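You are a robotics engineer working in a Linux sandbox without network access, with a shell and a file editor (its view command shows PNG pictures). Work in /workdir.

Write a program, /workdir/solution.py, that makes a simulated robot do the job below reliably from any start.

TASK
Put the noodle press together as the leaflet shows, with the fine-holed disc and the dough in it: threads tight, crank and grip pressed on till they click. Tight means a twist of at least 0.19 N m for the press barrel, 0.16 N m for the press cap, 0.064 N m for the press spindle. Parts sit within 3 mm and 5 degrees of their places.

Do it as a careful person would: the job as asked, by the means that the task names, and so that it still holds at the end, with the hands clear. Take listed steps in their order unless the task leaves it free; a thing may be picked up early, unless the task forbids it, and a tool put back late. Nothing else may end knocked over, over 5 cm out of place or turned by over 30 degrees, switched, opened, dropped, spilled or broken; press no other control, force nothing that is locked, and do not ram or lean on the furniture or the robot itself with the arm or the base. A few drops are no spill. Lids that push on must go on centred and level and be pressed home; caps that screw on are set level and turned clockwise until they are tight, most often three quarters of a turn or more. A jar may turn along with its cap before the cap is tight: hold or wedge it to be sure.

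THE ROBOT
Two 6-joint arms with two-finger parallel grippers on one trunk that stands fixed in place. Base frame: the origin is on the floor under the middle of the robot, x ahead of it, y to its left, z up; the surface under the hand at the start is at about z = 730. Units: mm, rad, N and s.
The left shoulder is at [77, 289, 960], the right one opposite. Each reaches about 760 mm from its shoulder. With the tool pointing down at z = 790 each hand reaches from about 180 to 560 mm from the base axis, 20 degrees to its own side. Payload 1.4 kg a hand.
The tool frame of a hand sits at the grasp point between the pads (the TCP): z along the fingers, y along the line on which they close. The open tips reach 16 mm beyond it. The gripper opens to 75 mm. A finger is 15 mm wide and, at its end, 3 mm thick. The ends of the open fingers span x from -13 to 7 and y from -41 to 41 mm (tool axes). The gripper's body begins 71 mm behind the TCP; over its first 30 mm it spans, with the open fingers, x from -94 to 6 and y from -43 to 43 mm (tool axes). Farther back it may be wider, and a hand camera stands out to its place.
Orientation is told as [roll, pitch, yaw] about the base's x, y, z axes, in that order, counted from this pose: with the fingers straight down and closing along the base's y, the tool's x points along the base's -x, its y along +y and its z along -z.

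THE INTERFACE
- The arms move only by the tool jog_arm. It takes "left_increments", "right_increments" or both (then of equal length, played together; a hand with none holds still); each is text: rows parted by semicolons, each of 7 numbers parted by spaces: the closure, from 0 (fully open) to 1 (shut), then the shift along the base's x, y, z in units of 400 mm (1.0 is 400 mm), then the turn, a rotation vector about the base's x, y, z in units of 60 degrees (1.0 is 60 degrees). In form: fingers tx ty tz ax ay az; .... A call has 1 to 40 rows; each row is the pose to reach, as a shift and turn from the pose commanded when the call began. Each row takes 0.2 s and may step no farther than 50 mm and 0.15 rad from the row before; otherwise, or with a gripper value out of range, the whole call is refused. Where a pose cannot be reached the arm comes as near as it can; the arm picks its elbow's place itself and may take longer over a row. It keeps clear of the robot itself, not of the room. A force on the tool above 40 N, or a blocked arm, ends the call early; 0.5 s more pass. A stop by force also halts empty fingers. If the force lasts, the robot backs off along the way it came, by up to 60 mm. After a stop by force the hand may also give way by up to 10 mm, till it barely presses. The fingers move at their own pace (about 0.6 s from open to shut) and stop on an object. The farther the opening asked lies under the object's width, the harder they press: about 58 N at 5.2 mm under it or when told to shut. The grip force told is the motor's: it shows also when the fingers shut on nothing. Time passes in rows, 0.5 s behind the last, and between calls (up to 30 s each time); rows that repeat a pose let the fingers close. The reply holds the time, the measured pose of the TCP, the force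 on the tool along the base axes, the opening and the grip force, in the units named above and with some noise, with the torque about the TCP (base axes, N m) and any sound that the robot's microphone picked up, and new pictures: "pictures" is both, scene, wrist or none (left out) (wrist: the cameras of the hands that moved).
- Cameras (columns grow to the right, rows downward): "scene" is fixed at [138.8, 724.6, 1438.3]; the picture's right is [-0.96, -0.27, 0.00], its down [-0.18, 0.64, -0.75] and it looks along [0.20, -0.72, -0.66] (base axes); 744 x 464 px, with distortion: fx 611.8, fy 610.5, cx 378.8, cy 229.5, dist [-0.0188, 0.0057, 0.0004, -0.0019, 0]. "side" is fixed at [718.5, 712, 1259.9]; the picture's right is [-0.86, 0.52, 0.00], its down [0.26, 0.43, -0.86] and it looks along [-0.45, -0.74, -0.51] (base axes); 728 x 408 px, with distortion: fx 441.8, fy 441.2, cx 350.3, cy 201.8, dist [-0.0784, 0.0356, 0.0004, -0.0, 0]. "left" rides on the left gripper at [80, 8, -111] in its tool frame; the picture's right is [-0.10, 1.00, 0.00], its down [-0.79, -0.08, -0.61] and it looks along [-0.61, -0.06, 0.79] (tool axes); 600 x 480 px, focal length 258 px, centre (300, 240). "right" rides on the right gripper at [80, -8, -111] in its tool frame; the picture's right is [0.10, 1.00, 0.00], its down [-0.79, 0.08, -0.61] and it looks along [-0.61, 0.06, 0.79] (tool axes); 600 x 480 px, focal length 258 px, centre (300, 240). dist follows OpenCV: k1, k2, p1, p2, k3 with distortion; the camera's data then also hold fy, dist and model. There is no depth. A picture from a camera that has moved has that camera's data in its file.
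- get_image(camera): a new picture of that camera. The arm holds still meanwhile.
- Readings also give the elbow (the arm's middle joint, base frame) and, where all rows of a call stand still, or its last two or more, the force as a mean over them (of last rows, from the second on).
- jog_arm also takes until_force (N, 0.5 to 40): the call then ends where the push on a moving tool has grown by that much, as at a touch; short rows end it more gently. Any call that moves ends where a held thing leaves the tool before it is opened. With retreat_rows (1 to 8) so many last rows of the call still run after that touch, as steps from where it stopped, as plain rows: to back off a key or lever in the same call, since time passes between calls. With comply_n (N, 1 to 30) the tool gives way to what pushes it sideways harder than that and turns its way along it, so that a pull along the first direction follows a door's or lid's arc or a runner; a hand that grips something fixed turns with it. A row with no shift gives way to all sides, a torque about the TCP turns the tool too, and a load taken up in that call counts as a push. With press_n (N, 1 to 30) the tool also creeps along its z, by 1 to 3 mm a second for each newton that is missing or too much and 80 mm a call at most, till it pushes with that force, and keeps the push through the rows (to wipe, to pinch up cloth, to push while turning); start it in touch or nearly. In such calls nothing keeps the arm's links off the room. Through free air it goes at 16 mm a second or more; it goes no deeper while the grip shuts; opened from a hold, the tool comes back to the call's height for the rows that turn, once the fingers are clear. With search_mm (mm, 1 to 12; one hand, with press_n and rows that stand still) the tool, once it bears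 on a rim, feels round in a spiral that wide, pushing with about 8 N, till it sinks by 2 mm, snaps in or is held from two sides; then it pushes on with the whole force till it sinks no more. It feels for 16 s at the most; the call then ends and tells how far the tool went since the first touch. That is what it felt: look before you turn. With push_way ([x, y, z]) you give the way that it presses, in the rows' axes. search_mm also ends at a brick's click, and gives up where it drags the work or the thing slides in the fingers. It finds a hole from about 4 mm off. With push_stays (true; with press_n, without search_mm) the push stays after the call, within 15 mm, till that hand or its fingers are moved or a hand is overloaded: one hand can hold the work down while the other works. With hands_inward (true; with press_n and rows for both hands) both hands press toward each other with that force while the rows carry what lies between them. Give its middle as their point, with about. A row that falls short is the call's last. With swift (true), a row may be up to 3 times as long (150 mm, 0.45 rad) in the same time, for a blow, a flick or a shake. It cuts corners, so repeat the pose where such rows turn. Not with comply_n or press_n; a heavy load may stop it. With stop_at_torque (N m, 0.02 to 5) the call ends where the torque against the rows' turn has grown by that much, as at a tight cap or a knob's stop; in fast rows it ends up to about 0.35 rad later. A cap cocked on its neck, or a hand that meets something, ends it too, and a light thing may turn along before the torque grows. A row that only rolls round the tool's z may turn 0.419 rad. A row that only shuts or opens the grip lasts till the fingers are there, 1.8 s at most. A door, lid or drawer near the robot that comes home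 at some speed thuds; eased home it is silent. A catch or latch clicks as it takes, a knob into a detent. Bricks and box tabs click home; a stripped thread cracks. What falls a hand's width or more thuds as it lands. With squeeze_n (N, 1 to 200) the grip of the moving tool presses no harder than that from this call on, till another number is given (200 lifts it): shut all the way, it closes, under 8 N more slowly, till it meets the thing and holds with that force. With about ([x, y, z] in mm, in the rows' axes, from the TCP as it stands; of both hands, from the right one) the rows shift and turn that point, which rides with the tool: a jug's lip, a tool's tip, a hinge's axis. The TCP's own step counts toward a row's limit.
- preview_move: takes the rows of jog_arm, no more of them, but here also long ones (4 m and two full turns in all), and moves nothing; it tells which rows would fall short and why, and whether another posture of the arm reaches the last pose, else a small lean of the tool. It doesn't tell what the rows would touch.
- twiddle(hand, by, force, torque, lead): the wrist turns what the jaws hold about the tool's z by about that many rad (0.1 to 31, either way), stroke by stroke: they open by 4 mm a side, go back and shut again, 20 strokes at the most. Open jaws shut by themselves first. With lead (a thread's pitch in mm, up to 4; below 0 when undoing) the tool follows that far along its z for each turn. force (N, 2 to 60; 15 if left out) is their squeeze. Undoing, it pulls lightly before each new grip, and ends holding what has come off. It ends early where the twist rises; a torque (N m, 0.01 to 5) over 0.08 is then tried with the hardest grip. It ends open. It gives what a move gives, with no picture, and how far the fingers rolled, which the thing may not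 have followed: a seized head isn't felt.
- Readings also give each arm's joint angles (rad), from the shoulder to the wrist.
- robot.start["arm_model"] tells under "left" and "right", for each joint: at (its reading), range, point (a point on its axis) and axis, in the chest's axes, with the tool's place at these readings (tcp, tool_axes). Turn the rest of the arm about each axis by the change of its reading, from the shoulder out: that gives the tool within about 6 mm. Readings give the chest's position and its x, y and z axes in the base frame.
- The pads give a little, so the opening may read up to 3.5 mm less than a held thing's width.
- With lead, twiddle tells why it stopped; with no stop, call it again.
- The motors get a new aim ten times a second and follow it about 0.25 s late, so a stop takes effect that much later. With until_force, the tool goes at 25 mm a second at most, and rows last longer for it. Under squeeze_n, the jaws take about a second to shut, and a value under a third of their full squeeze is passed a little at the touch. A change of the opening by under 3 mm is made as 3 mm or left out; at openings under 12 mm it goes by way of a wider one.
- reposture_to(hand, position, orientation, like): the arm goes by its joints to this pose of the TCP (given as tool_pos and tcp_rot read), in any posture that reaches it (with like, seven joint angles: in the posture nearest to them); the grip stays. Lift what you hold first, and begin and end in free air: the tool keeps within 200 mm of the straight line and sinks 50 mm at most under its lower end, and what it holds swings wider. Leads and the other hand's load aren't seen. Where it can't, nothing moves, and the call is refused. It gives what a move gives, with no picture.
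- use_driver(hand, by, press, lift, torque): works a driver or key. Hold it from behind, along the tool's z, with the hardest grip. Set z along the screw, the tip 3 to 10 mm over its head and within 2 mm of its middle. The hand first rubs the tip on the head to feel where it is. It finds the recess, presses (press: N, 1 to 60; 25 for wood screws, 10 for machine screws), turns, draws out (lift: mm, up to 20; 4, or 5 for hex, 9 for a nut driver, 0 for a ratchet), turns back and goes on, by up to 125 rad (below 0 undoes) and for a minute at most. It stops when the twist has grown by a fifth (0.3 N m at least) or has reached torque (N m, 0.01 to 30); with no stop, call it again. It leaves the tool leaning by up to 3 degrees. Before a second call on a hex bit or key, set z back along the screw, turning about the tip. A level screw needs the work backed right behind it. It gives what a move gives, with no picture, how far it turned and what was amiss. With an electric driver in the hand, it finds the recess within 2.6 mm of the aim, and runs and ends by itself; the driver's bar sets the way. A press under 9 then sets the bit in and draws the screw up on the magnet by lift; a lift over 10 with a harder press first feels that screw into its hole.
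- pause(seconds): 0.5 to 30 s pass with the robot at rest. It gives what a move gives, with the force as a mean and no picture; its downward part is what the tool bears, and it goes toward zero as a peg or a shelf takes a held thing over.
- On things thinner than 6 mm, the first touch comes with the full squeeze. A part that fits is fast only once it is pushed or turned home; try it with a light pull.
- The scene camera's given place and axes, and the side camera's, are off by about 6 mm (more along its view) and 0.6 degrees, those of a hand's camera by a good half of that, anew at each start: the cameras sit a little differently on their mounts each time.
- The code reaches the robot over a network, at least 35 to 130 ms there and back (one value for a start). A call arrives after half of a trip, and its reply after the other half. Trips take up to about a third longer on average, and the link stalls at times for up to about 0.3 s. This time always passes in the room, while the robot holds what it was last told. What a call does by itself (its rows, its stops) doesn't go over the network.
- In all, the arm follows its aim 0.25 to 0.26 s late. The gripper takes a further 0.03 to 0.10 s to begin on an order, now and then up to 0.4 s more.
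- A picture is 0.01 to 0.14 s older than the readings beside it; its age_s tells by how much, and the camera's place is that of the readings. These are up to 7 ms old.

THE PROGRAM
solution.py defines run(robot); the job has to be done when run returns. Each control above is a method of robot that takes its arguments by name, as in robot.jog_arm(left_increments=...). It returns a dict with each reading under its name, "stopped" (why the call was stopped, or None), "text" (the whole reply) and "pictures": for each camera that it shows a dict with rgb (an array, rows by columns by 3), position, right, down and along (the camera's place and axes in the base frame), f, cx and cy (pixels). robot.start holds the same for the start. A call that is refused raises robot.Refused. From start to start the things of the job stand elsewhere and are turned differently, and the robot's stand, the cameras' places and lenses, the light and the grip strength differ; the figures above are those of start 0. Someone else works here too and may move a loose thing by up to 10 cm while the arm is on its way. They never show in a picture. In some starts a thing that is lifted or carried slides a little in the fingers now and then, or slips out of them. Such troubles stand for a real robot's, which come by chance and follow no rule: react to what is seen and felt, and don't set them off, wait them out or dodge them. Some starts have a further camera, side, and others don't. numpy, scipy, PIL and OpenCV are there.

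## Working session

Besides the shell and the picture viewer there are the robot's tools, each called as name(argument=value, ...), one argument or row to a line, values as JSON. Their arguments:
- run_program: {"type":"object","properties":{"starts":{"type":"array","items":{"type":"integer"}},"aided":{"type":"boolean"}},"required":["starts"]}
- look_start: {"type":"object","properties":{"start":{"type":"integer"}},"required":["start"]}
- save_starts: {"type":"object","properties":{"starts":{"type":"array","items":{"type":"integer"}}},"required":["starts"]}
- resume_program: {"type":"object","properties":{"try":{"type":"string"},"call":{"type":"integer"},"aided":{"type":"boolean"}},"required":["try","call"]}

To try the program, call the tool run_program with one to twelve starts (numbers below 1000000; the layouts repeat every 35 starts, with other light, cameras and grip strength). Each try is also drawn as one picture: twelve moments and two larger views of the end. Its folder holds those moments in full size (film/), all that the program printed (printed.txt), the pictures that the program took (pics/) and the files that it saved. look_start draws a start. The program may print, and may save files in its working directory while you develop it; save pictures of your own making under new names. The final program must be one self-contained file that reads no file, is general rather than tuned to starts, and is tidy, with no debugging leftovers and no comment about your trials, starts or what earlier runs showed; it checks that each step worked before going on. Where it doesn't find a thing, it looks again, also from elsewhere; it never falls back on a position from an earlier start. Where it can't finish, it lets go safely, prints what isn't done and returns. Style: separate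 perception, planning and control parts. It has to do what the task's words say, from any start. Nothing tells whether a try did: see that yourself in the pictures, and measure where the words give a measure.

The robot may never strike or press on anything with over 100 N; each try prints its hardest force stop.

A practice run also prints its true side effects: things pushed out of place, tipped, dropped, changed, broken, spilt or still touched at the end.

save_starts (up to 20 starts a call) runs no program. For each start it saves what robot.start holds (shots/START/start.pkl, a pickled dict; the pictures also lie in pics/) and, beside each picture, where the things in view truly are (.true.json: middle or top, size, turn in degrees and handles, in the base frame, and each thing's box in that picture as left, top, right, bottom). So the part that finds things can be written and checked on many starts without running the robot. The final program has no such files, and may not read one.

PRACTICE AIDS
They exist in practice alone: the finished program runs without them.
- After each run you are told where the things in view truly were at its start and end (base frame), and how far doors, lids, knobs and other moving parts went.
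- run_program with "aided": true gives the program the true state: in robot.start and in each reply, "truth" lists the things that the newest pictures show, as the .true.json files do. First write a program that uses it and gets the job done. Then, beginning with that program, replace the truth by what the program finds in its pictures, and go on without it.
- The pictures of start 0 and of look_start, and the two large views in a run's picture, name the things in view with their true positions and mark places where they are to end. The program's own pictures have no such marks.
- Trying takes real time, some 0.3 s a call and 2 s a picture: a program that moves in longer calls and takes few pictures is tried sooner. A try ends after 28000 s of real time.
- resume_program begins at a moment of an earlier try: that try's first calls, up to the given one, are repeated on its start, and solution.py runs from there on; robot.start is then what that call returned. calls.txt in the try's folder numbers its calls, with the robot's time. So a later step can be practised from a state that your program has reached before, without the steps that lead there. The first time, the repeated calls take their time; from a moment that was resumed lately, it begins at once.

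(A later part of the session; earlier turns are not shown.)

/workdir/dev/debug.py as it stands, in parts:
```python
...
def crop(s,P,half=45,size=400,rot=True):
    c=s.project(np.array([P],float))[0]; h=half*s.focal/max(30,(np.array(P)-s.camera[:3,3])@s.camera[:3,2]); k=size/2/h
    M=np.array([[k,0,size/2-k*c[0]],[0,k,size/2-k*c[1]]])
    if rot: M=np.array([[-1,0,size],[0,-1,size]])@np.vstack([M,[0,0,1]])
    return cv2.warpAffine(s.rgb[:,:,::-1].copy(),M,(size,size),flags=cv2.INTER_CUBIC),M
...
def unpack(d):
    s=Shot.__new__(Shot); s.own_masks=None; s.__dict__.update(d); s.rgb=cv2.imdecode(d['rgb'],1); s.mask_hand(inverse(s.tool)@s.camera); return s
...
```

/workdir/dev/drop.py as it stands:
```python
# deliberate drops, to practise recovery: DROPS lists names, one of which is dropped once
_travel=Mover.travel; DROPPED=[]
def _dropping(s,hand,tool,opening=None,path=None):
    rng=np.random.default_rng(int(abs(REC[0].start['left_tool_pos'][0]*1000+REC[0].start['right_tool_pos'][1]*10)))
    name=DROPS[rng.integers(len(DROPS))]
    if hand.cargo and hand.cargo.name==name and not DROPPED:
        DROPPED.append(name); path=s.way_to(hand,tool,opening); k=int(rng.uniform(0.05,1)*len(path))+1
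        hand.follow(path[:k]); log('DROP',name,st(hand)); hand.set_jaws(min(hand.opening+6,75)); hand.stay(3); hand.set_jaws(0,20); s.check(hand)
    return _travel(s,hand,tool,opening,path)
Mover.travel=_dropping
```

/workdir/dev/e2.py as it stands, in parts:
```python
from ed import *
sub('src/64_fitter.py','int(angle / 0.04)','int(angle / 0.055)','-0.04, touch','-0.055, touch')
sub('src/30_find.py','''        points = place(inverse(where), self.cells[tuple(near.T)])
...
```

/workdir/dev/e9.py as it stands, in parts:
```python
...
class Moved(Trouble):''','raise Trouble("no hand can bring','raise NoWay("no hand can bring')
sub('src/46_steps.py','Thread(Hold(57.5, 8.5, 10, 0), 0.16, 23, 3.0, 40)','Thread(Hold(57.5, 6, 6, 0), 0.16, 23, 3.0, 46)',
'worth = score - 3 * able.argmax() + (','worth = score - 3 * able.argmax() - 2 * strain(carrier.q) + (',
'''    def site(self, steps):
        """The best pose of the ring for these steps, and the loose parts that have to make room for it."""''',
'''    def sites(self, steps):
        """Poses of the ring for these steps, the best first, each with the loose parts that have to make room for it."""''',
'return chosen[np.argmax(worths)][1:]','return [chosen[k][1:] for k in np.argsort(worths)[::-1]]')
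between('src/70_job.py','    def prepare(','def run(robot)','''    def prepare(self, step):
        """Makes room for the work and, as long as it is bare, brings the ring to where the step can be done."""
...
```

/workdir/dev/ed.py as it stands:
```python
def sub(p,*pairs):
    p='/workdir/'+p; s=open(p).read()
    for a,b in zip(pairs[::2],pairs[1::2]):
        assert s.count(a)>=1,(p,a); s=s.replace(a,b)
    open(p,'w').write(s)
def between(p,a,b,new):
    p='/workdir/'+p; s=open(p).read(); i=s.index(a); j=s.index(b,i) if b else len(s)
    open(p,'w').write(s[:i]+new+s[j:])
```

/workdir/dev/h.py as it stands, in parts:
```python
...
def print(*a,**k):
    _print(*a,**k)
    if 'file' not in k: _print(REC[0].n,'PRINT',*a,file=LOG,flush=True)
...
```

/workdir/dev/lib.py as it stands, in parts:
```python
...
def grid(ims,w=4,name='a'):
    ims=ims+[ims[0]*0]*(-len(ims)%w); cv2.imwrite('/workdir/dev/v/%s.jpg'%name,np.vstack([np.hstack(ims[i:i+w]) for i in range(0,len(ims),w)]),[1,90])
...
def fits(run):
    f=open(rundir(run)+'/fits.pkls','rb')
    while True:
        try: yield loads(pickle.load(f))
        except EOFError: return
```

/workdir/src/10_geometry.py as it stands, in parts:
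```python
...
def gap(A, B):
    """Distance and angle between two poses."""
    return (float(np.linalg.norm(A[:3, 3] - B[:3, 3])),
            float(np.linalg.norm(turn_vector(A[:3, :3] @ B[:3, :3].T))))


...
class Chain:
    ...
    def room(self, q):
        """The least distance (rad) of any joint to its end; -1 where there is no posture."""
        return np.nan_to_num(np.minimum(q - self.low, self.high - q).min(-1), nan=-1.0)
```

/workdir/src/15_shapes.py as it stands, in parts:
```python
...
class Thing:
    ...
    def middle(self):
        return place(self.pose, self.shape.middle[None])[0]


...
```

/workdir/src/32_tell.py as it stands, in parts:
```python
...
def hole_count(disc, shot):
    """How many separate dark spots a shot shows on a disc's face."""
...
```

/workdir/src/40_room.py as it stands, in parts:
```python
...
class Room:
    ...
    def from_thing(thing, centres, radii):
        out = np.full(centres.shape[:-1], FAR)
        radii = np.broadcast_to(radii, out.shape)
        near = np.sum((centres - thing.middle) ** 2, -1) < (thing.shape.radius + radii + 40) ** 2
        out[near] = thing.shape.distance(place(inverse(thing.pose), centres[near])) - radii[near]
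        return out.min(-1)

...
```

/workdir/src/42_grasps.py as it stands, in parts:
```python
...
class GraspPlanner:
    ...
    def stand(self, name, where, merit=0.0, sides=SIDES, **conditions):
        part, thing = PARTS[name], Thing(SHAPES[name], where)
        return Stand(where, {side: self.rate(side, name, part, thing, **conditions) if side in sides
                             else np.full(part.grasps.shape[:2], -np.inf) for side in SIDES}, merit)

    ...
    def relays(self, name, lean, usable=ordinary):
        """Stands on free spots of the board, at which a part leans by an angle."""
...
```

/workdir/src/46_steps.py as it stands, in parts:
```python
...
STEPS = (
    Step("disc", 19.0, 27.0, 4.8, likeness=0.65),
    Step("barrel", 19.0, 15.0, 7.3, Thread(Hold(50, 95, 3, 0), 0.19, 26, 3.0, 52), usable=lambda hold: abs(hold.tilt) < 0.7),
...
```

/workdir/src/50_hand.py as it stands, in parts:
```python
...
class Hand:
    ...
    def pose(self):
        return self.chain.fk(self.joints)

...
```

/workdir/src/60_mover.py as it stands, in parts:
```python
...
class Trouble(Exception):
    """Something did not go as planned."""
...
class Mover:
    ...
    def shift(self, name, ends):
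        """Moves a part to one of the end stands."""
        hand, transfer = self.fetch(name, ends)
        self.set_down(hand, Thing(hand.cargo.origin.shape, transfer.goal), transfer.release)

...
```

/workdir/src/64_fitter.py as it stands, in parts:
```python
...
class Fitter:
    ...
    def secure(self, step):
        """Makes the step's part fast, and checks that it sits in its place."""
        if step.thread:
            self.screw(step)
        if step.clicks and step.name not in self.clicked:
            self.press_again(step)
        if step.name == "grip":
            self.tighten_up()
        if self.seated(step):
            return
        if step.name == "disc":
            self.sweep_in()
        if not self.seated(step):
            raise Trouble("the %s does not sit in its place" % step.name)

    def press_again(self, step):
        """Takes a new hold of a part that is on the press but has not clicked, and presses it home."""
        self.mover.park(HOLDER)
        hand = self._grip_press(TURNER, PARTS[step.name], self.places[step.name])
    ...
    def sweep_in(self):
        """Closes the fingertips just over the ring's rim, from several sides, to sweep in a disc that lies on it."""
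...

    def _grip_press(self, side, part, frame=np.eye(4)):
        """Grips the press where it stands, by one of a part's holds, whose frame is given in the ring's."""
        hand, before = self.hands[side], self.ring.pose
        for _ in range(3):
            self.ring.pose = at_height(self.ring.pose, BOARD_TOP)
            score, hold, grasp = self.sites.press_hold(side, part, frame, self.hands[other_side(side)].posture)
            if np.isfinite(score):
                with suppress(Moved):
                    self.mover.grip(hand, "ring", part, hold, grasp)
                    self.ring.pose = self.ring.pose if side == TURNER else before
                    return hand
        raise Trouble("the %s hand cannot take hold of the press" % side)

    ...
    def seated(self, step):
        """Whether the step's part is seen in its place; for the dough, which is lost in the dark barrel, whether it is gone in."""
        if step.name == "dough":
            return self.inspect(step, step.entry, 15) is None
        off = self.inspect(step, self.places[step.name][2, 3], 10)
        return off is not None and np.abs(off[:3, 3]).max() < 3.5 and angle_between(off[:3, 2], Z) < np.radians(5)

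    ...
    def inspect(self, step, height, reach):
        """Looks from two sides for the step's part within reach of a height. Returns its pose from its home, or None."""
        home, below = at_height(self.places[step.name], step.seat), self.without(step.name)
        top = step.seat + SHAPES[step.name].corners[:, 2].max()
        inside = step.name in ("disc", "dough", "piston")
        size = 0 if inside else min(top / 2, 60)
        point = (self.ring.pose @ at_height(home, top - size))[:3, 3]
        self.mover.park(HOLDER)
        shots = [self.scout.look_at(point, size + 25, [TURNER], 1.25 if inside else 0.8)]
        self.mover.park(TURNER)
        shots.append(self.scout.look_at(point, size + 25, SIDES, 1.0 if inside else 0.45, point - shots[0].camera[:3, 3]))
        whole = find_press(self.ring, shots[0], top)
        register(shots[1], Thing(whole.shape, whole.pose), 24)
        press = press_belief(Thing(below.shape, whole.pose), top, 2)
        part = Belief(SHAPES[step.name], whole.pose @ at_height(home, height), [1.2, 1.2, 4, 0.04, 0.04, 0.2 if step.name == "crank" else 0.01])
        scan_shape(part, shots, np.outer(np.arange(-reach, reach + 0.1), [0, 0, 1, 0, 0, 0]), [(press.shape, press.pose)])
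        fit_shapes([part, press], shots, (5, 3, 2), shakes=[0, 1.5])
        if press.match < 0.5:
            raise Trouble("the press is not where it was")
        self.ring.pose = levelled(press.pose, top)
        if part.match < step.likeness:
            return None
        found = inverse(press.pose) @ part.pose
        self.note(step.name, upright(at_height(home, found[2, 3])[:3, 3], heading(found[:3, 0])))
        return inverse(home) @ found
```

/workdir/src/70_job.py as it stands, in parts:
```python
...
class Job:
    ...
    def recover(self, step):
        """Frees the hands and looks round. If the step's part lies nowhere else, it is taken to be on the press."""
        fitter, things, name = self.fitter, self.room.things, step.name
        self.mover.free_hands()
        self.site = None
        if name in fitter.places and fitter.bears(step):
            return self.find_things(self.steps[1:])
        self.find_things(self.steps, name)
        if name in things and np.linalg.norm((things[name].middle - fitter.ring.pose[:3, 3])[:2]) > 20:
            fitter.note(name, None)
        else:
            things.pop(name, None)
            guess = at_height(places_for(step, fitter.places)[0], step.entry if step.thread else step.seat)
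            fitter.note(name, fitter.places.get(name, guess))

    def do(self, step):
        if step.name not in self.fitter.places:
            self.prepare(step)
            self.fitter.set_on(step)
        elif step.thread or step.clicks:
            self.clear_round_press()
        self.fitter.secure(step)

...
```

```bash
cd /workdir; for s in 6 7 19; do echo == $s; grep -v "  fit\|MARK" runs/043_start$s/log.txt | cut -c1-330 | sed -n '/DROP/,$p' | head -30; done
```

```text
== 6
51 DROP disc left pos [468.1  44.4 850.9] F [-4.2  2.3 -0.7] T [ 0.02 -0.06 -0.03] w 47.6 gf 15.6 []
54 PRINT Trouble with the disc: the left hand was stopped (the disc slipped out).
55   push -0 left pos [468.3  44.  852.2] F [-0.5  0.   0.7] T [0.01 0.03 0.02] w 0.0 gf 0.5 []
59   push -0 right pos [ 251.9 -407.9  993.1] F [-0.2  0.2  1.2] T [ 0.01  0.   -0.01] w 74.9 gf 0.0 []
101 stock missing ['disc'] {'cap': ([312, -23, 759], 1.72), 'dough': ([365, 108, 781], 1.67), 'grip': ([368, -188, 750], 1.65), 'piston': ([574, 51, 754], 1.62), 'spindle': ([524, -259, 798], 1.55), 'crank': ([412, -261, 759], 1.32), 'spare disc 0': ([336, 374, 748], 1.64), 'spare disc 1': ([338, 202, 748], 1.63), 'barrel': ([33
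106 inspect disc None disc [458, 40, 761] y-29 t1 [760, 763]; ring [459, 60, 751] y-90 t0 [742, 761]
133 swept disc [435, 41, 755] y-50 t29 [742, 768]; ring [462, 61, 751] y-87 t0 [742, 761]
138 inspect disc None disc [435, 41, 755] y-50 t29 [742, 768]; ring [462, 61, 751] y-87 t0 [742, 761]
138 PRINT Trouble with the disc: the disc does not sit in its place.
139   push -0 left pos [239.7 399.5 986.9] F [-1.5 -0.6 -1. ] T [0.03 0.   0.03] w 74.9 gf 0.1 []
140   push -0 right pos [471.   27.9 810.8] F [-2.1 -1.6 -0.2] T [ 0.   -0.02  0.  ] w 74.9 gf 0.1 []
146 inspect disc None disc [435, 41, 755] y-50 t29 [742, 768]; ring [462, 61, 751] y-87 t0 [742, 761]
187 stock missing ['disc'] {'cap': ([312, -23, 760], 1.72), 'dough': ([365, 110, 784], 1.67), 'grip': ([367, -187, 750], 1.65), 'piston': ([574, 51, 754], 1.62), 'spindle': ([524, -257, 797], 1.55), 'crank': ([412, -260, 760], 1.32), 'barrel': ([336, -316, 764], 1.55), 'spare disc 0': ([336, 374, 747], 1.65), 'spare disc 1': ([3
192 inspect disc None disc [435, 41, 755] y-50 t29 [742, 768]; ring [462, 61, 751] y-87 t0 [742, 761]
215 swept disc [438, 42, 754] y-56 t27 [740, 768]; ring [466, 61, 751] y-84 t0 [742, 761]
220 inspect disc None disc [438, 42, 754] y-56 t27 [740, 768]; ring [466, 61, 751] y-84 t0 [742, 761]
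220 PRINT Trouble with the disc: the disc does not sit in its place.
221   push -0 left pos [238.1 398.3 988.2] F [-1.6 -1.2 -1.5] T [-0.01  0.03  0.05] w 74.9 gf 0.0 []
222   push -0 right pos [475.2  25.1 814.1] F [-2.6 -0.7  0. ] T [0.   0.05 0.  ] w 74.9 gf 0.1 []
228 inspect disc None disc [438, 42, 754] y-56 t27 [740, 768]; ring [466, 61, 751] y-84 t0 [742, 761]
270 stock missing [] {'cap': ([312, -23, 760], 1.72), 'dough': ([365, 111, 784], 1.67), 'grip': ([368, -189, 753], 1.65), 'piston': ([574, 51, 754], 1.62), 'spindle': ([524, -258, 797], 1.55), 'crank': ([412, -262, 759], 1.32), 'barrel': ([335, -319, 765], 1.55), 'spare disc 0': ([336, 374, 747], 1.65), 'spare disc 1': ([338, 20
270 site [ 290. -211.] 74 ['cap']
270 plan cap [('left', 0, 8, 10, [460, 306, 742], 1)]
277 picked left pos [310.1 -24.1 791. ] F [-0.1 -0.1 -3.4] T [-0.07 -0.07  0.02] w 56.9 gf 57.9 [] cap [302, -27, 784] y152 t0 [769, 799]
282 set down [460. 306. 742.]
282 plan disc [('left', 0, 7, 10, [482, 16, 769], 1)]
287 PRINT Trouble with the disc: the jaws closed to 0 mm on the disc.
288   push -0 left pos [440.9  48.4 766.7] F [ 0.3  0.9 -0.3] T [-0.04 -0.02 -0.02] w 0.0 gf 15.4 []
292   push -0 right pos [ 240.5 -401.6  987.5] F [-0.3 -0.5  0.2] T [-0.02  0.03 -0.02] w 74.9 gf 0.0 []
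334 stock missing [] {'dough': ([364, 109, 784], 1.67), 'grip': ([367, -188, 752], 1.65), 'piston': ([573, 51, 755], 1.62), 'spindle': ([523, -258, 797], 1.55), 'crank': ([413, -261, 759], 1.32), 'barrel': ([337, -316, 765], 1.55), 'spare disc 0': ([336, 374, 747], 1.65), 'spare disc 1': ([338, 203, 748], 1.63), 'disc': ([458, 5
== 7
52 DROP disc right pos [499.3 -42.1 806.4] F [-0.2  0.5 -0.7] T [ 0.05 -0.03 -0.04] w 47.5 gf 16.2 []
55 PRINT Trouble with the disc: the right hand was stopped (the disc slipped out).
56   push -0 left pos [240.  401.  992.8] F [ 0.5 -0.4 -0.5] T [0.01 0.02 0.03] w 75.0 gf 0.0 []
57   push -0 right pos [500.  -41.7 807.3] F [-1.5 -0.6 -0.7] T [ 0.01 -0.04  0.01] w 0.0 gf 2.6 []
102 stock missing ['disc'] {'cap': ([389, -70, 759], 1.69), 'grip': ([512, -435, 751], 1.56), 'piston': ([489, 121, 753], 1.55), 'dough': ([620, 147, 781], 1.52), 'barrel': ([615, -172, 765], 1.36), 'spindle': ([568, -358, 798], 1.24), 'crank': ([456, -361, 759], 1.21), 'spare disc 0': ([382, 273, 746], 1.66), 'spare disc 1': ([
107 inspect disc None disc [486, -37, 753] y-115 t24 [738, 768]; ring [509, -40, 751] y-90 t0 [742, 761]
134 swept disc [484, -40, 752] y-121 t23 [738, 767]; ring [511, -46, 751] y-84 t0 [742, 761]
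139 inspect disc None disc [484, -40, 752] y-121 t23 [738, 767]; ring [511, -46, 751] y-84 t0 [742, 761]
139 PRINT Trouble with the disc: the disc does not sit in its place.
140   push -0 left pos [242.2 405.1 985.7] F [-0.2 -0.1  0.6] T [ 0.01 -0.04  0.04] w 75.0 gf 0.2 []
141   push -0 right pos [516.9 -75.4 817.3] F [1.7 0.5 0.6] T [-0.03  0.    0.01] w 74.6 gf 0.0 []
147 inspect disc None disc [484, -40, 752] y-121 t23 [738, 767]; ring [511, -46, 751] y-84 t0 [742, 761]
189 stock missing [] {'cap': ([389, -70, 760], 1.69), 'grip': ([514, -435, 750], 1.56), 'piston': ([490, 121, 752], 1.55), 'dough': ([621, 147, 781], 1.52), 'barrel': ([615, -172, 764], 1.36), 'spindle': ([570, -359, 798], 1.24), 'crank': ([458, -361, 759], 1.21), 'spare disc 0': ([385, 104, 751], 1.53), 'spare disc 1': ([380, 2
189 site [ 335. -236.] 98 []
189 plan disc []
189 plan disc [('right', 30, 1, 11, [522, -92, 769], 1)]
191 PRINT Trouble with the disc: the disc is not where it was.
192   push -0 left pos [236.6 401.9 987.7] F [-0.5 -0.1  0.6] T [ 0.03  0.02 -0.02] w 75.0 gf 0.0 []
193   push -0 right pos [460.4 -37.7 804.6] F [2.4 2.3 0.2] T [0.01 0.04 0.03] w 64.5 gf 0.1 []
236 stock missing ['disc'] {'cap': ([388, -73, 761], 1.69), 'grip': ([513, -435, 750], 1.56), 'piston': ([489, 122, 752], 1.55), 'dough': ([622, 147, 780], 1.52), 'barrel': ([614, -172, 765], 1.36), 'spindle': ([568, -358, 798], 1.24), 'crank': ([456, -361, 759], 1.21), 'spare disc 0': ([382, 273, 746], 1.63), 'spare disc 1': ([
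241 inspect disc None disc [484, -40, 752] y-121 t23 [738, 767]; ring [511, -46, 751] y-84 t0 [742, 761]
265 swept disc [484, -40, 752] y-122 t21 [738, 765]; ring [513, -46, 751] y-82 t0 [742, 761]
270 inspect disc None disc [484, -40, 752] y-122 t21 [738, 765]; ring [513, -46, 751] y-82 t0 [742, 761]
270 PRINT Trouble with the disc: the disc does not sit in its place.
271   push -0 left pos [240.6 402.7 985.5] F [-0.1  0.6  1.5] T [-0.02 -0.02  0.  ] w 75.0 gf 0.1 []
272   push -0 right pos [523.8 -80.4 815. ] F [0.5 0.2 0.2] T [ 0.   -0.02  0.01] w 75.0 gf 0.0 []
278 inspect disc None disc [484, -40, 752] y-122 t21 [738, 765]; ring [513, -46, 751] y-82 t0 [742, 761]
320 stock missing ['disc'] {'cap': ([390, -70, 761], 1.69), 'grip': ([513, -434, 749], 1.56), 'piston': ([491, 120, 750], 1.55), 'dough': ([624, 146, 780], 1.52), 'barrel': ([614, -172, 765], 1.36), 'spindle': ([569, -358, 798], 1.24), 'crank': ([456, -361, 759], 1.21), 'spare disc 0': ([385, 101, 751], 1.6), 'spare disc 1': ([3
325 inspect disc None disc [484, -40, 752] y-122 t21 [738, 765]; ring [513, -46, 751] y-82 t0 [742, 761]
353 swept disc [479, -41, 743] y-126 t0 [742, 744]; ring [517, -40, 751] y-75 t0 [742, 761]
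== 19
64 DROP disc left pos [310.3  17.3 806.5] F [-2.9  2.4  0.2] T [-0.02  0.03 -0.03] w 47.3 gf 15.0 []
67 PRINT Trouble with the disc: the left hand was stopped (the disc slipped out).
68   push -0 left pos [312.7  16.2 807.3] F [-0.3 -1.1 -0.1] T [-0.02  0.02  0.04] w 0.0 gf 3.9 []
72   push -0 right pos [ 237.9 -398.5  985.6] F [0.6 0.5 0.3] T [ 0.02  0.01 -0.01] w 75.0 gf 0.1 []
114 stock missing [] {'piston': ([490, 303, 751], 1.62), 'spindle': ([496, -323, 798], 1.59), 'grip': ([547, -406, 751], 1.52), 'dough': ([377, -71, 784], 1.52), 'cap': ([364, -5, 762], 1.51), 'crank': ([385, -324, 758], 1.32), 'spare disc 0': ([334, 314, 748], 1.65), 'spare disc 1': ([331, 142, 751], 1.51), 'disc': ([328, 21, 7
114 site [ 269. -148.] 98 []
114 plan disc [('left', 10, 1, 11, [275, -62, 769], 1)]
116 PRINT Trouble with the disc: the disc is not where it was.
117   push -0 left pos [321.   24.1 809.2] F [ 0.3 -0.6 -0.1] T [-0.02  0.01 -0.01] w 65.0 gf 0.1 []
119   push -0 right pos [ 239.1 -401.1  985.4] F [-0.6  0.7 -1. ] T [-0.02  0.02 -0.04] w 75.0 gf 0.0 []
161 stock missing [] {'piston': ([492, 303, 751], 1.62), 'spindle': ([497, -323, 799], 1.59), 'grip': ([547, -405, 750], 1.52), 'cap': ([365, -3, 763], 1.51), 'crank': ([385, -324, 757], 1.32), 'barrel': ([470, -213, 762], 1.64), 'spare disc 0': ([334, 315, 747], 1.6), 'spare disc 1': ([332, 146, 752], 1.25), 'disc': ([365, -5, 
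161 site [ 269. -163.] 86 []
161 plan disc []
161 plan disc [('right', 0, 7, 10, [276, -62, 769], 1)]
163 PRINT Trouble with the disc: the disc is not where it was.
164   push -0 left pos [236.5 399.5 983.5] F [-0.9 -0.4 -0.2] T [ 0.    0.   -0.03] w 75.0 gf 0.1 []
165   push -0 right pos [367.1  -4.7 806.1] F [ 1.1  0.5 -0.3] T [0. 0. 0.] w 65.0 gf 0.1 []
209 stock missing ['disc'] {'piston': ([490, 303, 750], 1.62), 'spindle': ([497, -323, 798], 1.59), 'grip': ([547, -404, 749], 1.52), 'cap': ([365, -4, 764], 1.51), 'crank': ([384, -323, 758], 1.32), 'barrel': ([469, -213, 763], 1.64), 'dough': ([375, -73, 782], 1.35), 'spare disc 0': ([333, 314, 746], 1.5), 'spare disc 1': ([33
214 inspect disc (array([-0.1,  0.2,  0.2]), array([ 0.9, -1.6,  0. ]), 'yaw 73.6') disc [319, 25, 754] y-111 t26 [740, 767]; ring [290, -12, 751] y-104 t0 [742, 761]
214 DONE disc [319, 25, 754] y-111 t26 [740, 767]; ring [290, -12, 751] y-104 t0 [742, 761]
214 PRINT The noodle press is put together.
214 END wall 457
```

```bash
cd /workdir; cat src/32_tell.py; sed -n 1,60p dev/lib.py
```

```text
# =============================================================================
# Perception: telling like things apart
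# =============================================================================

def hole_count(disc, shot):
    """How many separate dark spots a shot shows on a disc's face."""
    line = np.arange(-21, 21.1, 0.35)
    face = np.stack(np.meshgrid(line, line, [2.3], indexing="ij"), -1)[:, :, 0]
    light = np.log(sample(shot.colours[..., 1], shot.project(place(disc, face))))
    dark = cv2.morphologyEx(light, cv2.MORPH_BLACKHAT, np.ones((15, 15))) * (np.hypot(face[..., 0], face[..., 1]) < 21)
    return ndimage.label(dark > max(0.05, 0.45 * np.percentile(dark, 99)))[1]


def square_heading(spindle, shot):
    """The heading, up to quarter turns, of the square on an upright spindle's head, and how well it matches."""
    head = Shape(Lathe([(0, 97), (10.6, 97), (10.6, 109), (0, 109)]), *SHAPES["spindle"].solids[1:], steel=True)
    found = []
    for spin in np.radians(np.arange(0, 90, 15)):
        where = pose(spindle[:3, 3], turn(spin * Z))
        whole = Belief(head, where, [2.5, 2.5, 1, 1e-4, 1e-4, 0.2], where @ pose(109 * Z))
        scan_shape(whole, [shot], level_steps(6, 0.7))
        fit_shapes([whole], [shot], (2, 1.5))
        square = Belief(Shape(*head.solids[1:]), whole.pose, [0.2, 0.2, 0.2, 1e-4, 1e-4, 0.1], whole.pose @ pose(109 * Z))
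        fit_shapes([square], [shot], (1.5, 1.5))
        found.append((heading(square.pose[:3, 0]), (whole.match + square.match) / 2))
    return max(found, key=lambda each: each[1])


def knurl_lead(barrel, shots):
    """How much more ribbed a barrel looks above its middle than below it; below zero if it is the other way up."""
    lead = 0.0
    for shot in shots:
        eye = place(inverse(barrel), shot.camera[None, :3, 3])[0]
        around = 25 * level(heading(eye) + np.arange(-0.9, 0.9, 0.02))
        bands = around + (55 + np.outer([1, -1], np.arange(8, 28, 2.0)))[..., None, None] * Z
        pixels = shot.project(place(barrel, bands))
        if shot.sees(pixels).all():
            light = sample(np.log(shot.rgb[..., 1] + np.float32(10)), pixels).mean(1)
            ribs = np.abs(light - ndimage.gaussian_filter1d(light, 3, axis=1)).mean(1)
            lead += (ribs[0] - ribs[1]) / (ribs.sum() + 0.01)
    return lead
import sys,glob,pickle,os,json,time
sys.path.insert(0,'/workdir/dev')
for _f in sorted(glob.glob('/workdir/src/*.py')): exec(compile(open(_f).read(),_f,'exec'),globals())
np.set_printoptions(precision=2,suppress=True,linewidth=200)
exec(open('/workdir/dev/debug.py').read())
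def rundir(n): return '/workdir/runs/'+n if os.path.isdir('/workdir/runs/'+n) else sorted(glob.glob('/workdir/runs/%s*'%n))[0]
def grid(ims,w=4,name='a'):
    ims=ims+[ims[0]*0]*(-len(ims)%w); cv2.imwrite('/workdir/dev/v/%s.jpg'%name,np.vstack([np.hstack(ims[i:i+w]) for i in range(0,len(ims),w)]),[1,90])
class FakeRobot:
    Refused=Exception
def offline(run,mark):
    import base64,zlib
    st=pickle.loads(zlib.decompress(base64.b64decode(open(rundir(run)+'/state_%s.txt'%mark).read())))
    cal=Calibration(st['start']); cal.errors=st['errors']; cal.board=st['board']; room=Room(cal)
    for n,P in st['P'].items(): room.things[n]=Thing(SHAPES[n.split('#')[0]],P)
    gp=GraspPlanner(room); room.postures=dict(gp.parked); return cal,room,gp
def survey(s):
    D=pickle.load(open(glob.glob('/workdir/runs/01[678]_start%d/survey.pkl'%s)[0],'rb'))
    cal=Calibration(D['start']); cal.errors=D['errors']; cal.board=D['board']; cal.shots=[unpack(x) for x in D['shots']]
    T=D['truth']; c=T['blue parts board']['centre']; B=pose([*cal.board[:2],0],turn(cal.board[2]*Z))@pose([-c[0],-c[1],0])
    D['C']={n:place(B,np.array([t['centre']]))[0] for n,t in T.items()}; D['B']=B
    D['C2']={n:place(B,np.array([t['centre']]))[0] for n,t in D.get('truth2',T).items()}
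    return cal,D
def found(s):
    out=[]
    for n,P,k,t,sc in pickle.load(open('/workdir/dev/found/%d.pkl'%s,'rb')): r=LOOKS[n][1][k]; out.append(Sighting(r.shape(n),P,n,r,t,sc))
    return out
def job_at(run,mark):
    import base64
    return loads(base64.b64decode(open(rundir(run)+'/state_%s.txt'%mark).read()))[1]
def fits(run):
    f=open(rundir(run)+'/fits.pkls','rb')
    while True:
        try: yield loads(pickle.load(f))
        except EOFError: return
```

```bash
cd /workdir/dev; cat > hc.py <<'EOF'
from lib import *
ims=[]
for run in sorted(glob.glob('/workdir/runs/04[23]_*')+glob.glob('/workdir/runs/036_*')):
    out=[]
    for F in fits(os.path.basename(run)):
        if F['label']=='disc_ring' and F['shakes']==[0,1.5]:
            shots=[unpack(x) for x in F['shots']]; t=F['truth']['fine-holed disc']
            c=[]
            for s,cam in zip(shots,F['cams']):
                s.camera=cam; c.append(hole_count(F['bs'][0].pose,s))
            out.append((c,round(F['bs'][0].match,2),int(t['centre'][2])))
            if 'start19' in run or len(ims)<2: ims+=[crop(s,F['bs'][0].pose[:3,3],60)[0] for s in shots]
        if F['label'].startswith('barrel_ring'): break
    print(os.path.basename(run),out)
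grid(ims)
EOF
OMP_NUM_THREADS=1 python3 hc.py
```

```text
036_start10 [([38, 37], 0.89, 747)]
036_start11 [([38, 37], 0.86, 747)]
036_start14 [([37, 37], 0.89, 747)]
036_start2 [([37, 37], 0.83, 747)]
036_start23 [([37, 37], 0.77, 747)]
036_start24 [([38, 37], 0.89, 747)]
036_start27 [([37, 37], 0.75, 747)]
036_start3 [([37, 40], 0.71, 747)]
036_start31 [([37, 37], 0.81, 747)]
036_start8 [([37, 37], 0.84, 747)]
042_start350 [([37, 38], 0.89, 747)]
042_start351 [([37, 37], 0.71, 747)]
042_start355 [([37, 41], 0.93, 747)]
042_start356 [([37, 37], 0.76, 747)]
042_start357 [([37, 37], 0.72, 747)]
042_start362 [([37, 37], 0.75, 747)]
042_start366 [([37, 37], 0.88, 747)]
042_start367 [([37, 37], 0.87, 747)]
042_start373 [([37, 37], 0.81, 747)]
042_start381 [([37, 37], 0.91, 747)]
043_start0 [([37, 37], 0.91, 747)]
043_start1 [([37, 37], 0.73, 747)]
043_start19 [([4, 6], 0.82, 754)]
043_start4 [([37, 37], 0.95, 747)]
043_start6 [([8, 17], 0.48, 761), ([8, 9], 0.58, 755), ([16, 14], 0.37, 755), ([5, 16], 0.56, 755), ([3, 18], 0.61, 754), ([13, 6], 0.61, 754)]
043_start7 [([7, 29], 0.62, 753), ([5, 20], 0.56, 752), ([12, 6], 0.57, 752), ([8, 30], 0.61, 752), ([7, 25], 0.58, 752), ([11, 14], 0.58, 752), ([1, 29], 0.61, 752), ([15, 8], 0.64, 743)]
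```

```bash
cd /workdir/dev; cat > /tmp/e.py <<'EOF'
from ed import *
sub('src/32_tell.py','''def hole_count(disc, shot):''','''FINE_HOLES = 18  # The fine-holed disc shows about twice as many, the other discs and the empty ring fewer.


def hole_count(disc, shot):''')
sub('src/62_scout.py','>= 18:','>= FINE_HOLES:')
sub('src/46_steps.py','4.8, likeness=0.65)','4.8, likeness=0.55)')
sub('src/64_fitter.py','''        if part.match < step.likeness:
''','''        if part.match < step.likeness or step.name == "disc" and min(hole_count(part.pose, shot) for shot in shots) <= FINE_HOLES:
''','''        if step.name == "disc":
            self.sweep_in()
        if not self.seated(step):
            raise Trouble("the %s does not sit in its place" % step.name)
''','''        if step.name == "disc":
            self.sweep_in()
        if self.seated(step):
            return
        if step.name == "disc":
            self.move_ring()
        raise Trouble("the %s does not sit in its place" % step.name)
''','''    def _grip_press(''','''    def move_ring(self):
        """Sets the ring down elsewhere, so that a disc that leans on it falls flat."""
        stands = self.mover.planner.relays("ring", 0.0)
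        self.mover.shift("ring", [stand for stand in stands if gap(stand.pose, self.ring.pose)[0] > 110])

    def _grip_press(''')
sub('src/70_job.py','''        if name in things and np.linalg.norm((things[name].middle - fitter.ring.pose[:3, 3])[:2]) > 20:
''','''        if name in things and self.lies_free(name):
''','''    def do(self, step):''','''    def lies_free(self, name):
        """Whether a part that was found lies neither on the press nor, if it is the disc, against it."""
        thing, ring = self.room.things[name], self.fitter.ring
        leans = name == "disc" and thing.pose[2, 2] < 0.98 and self.room.from_thing(ring, thing.middle[None], 0.0) < 25
        return np.linalg.norm((thing.middle - ring.pose[:3, 3])[:2]) > 20 and not leans

    def do(self, step):''')
EOF
PYTHONPATH=. python3 /tmp/e.py; cd ..; cat > dev/x_late.py <<'EOF'
DROPS=['spindle','spindle','crank']
EOF
dev/go.sh dev/drop.py dev/x_late.py
```

```text
(no output)
```

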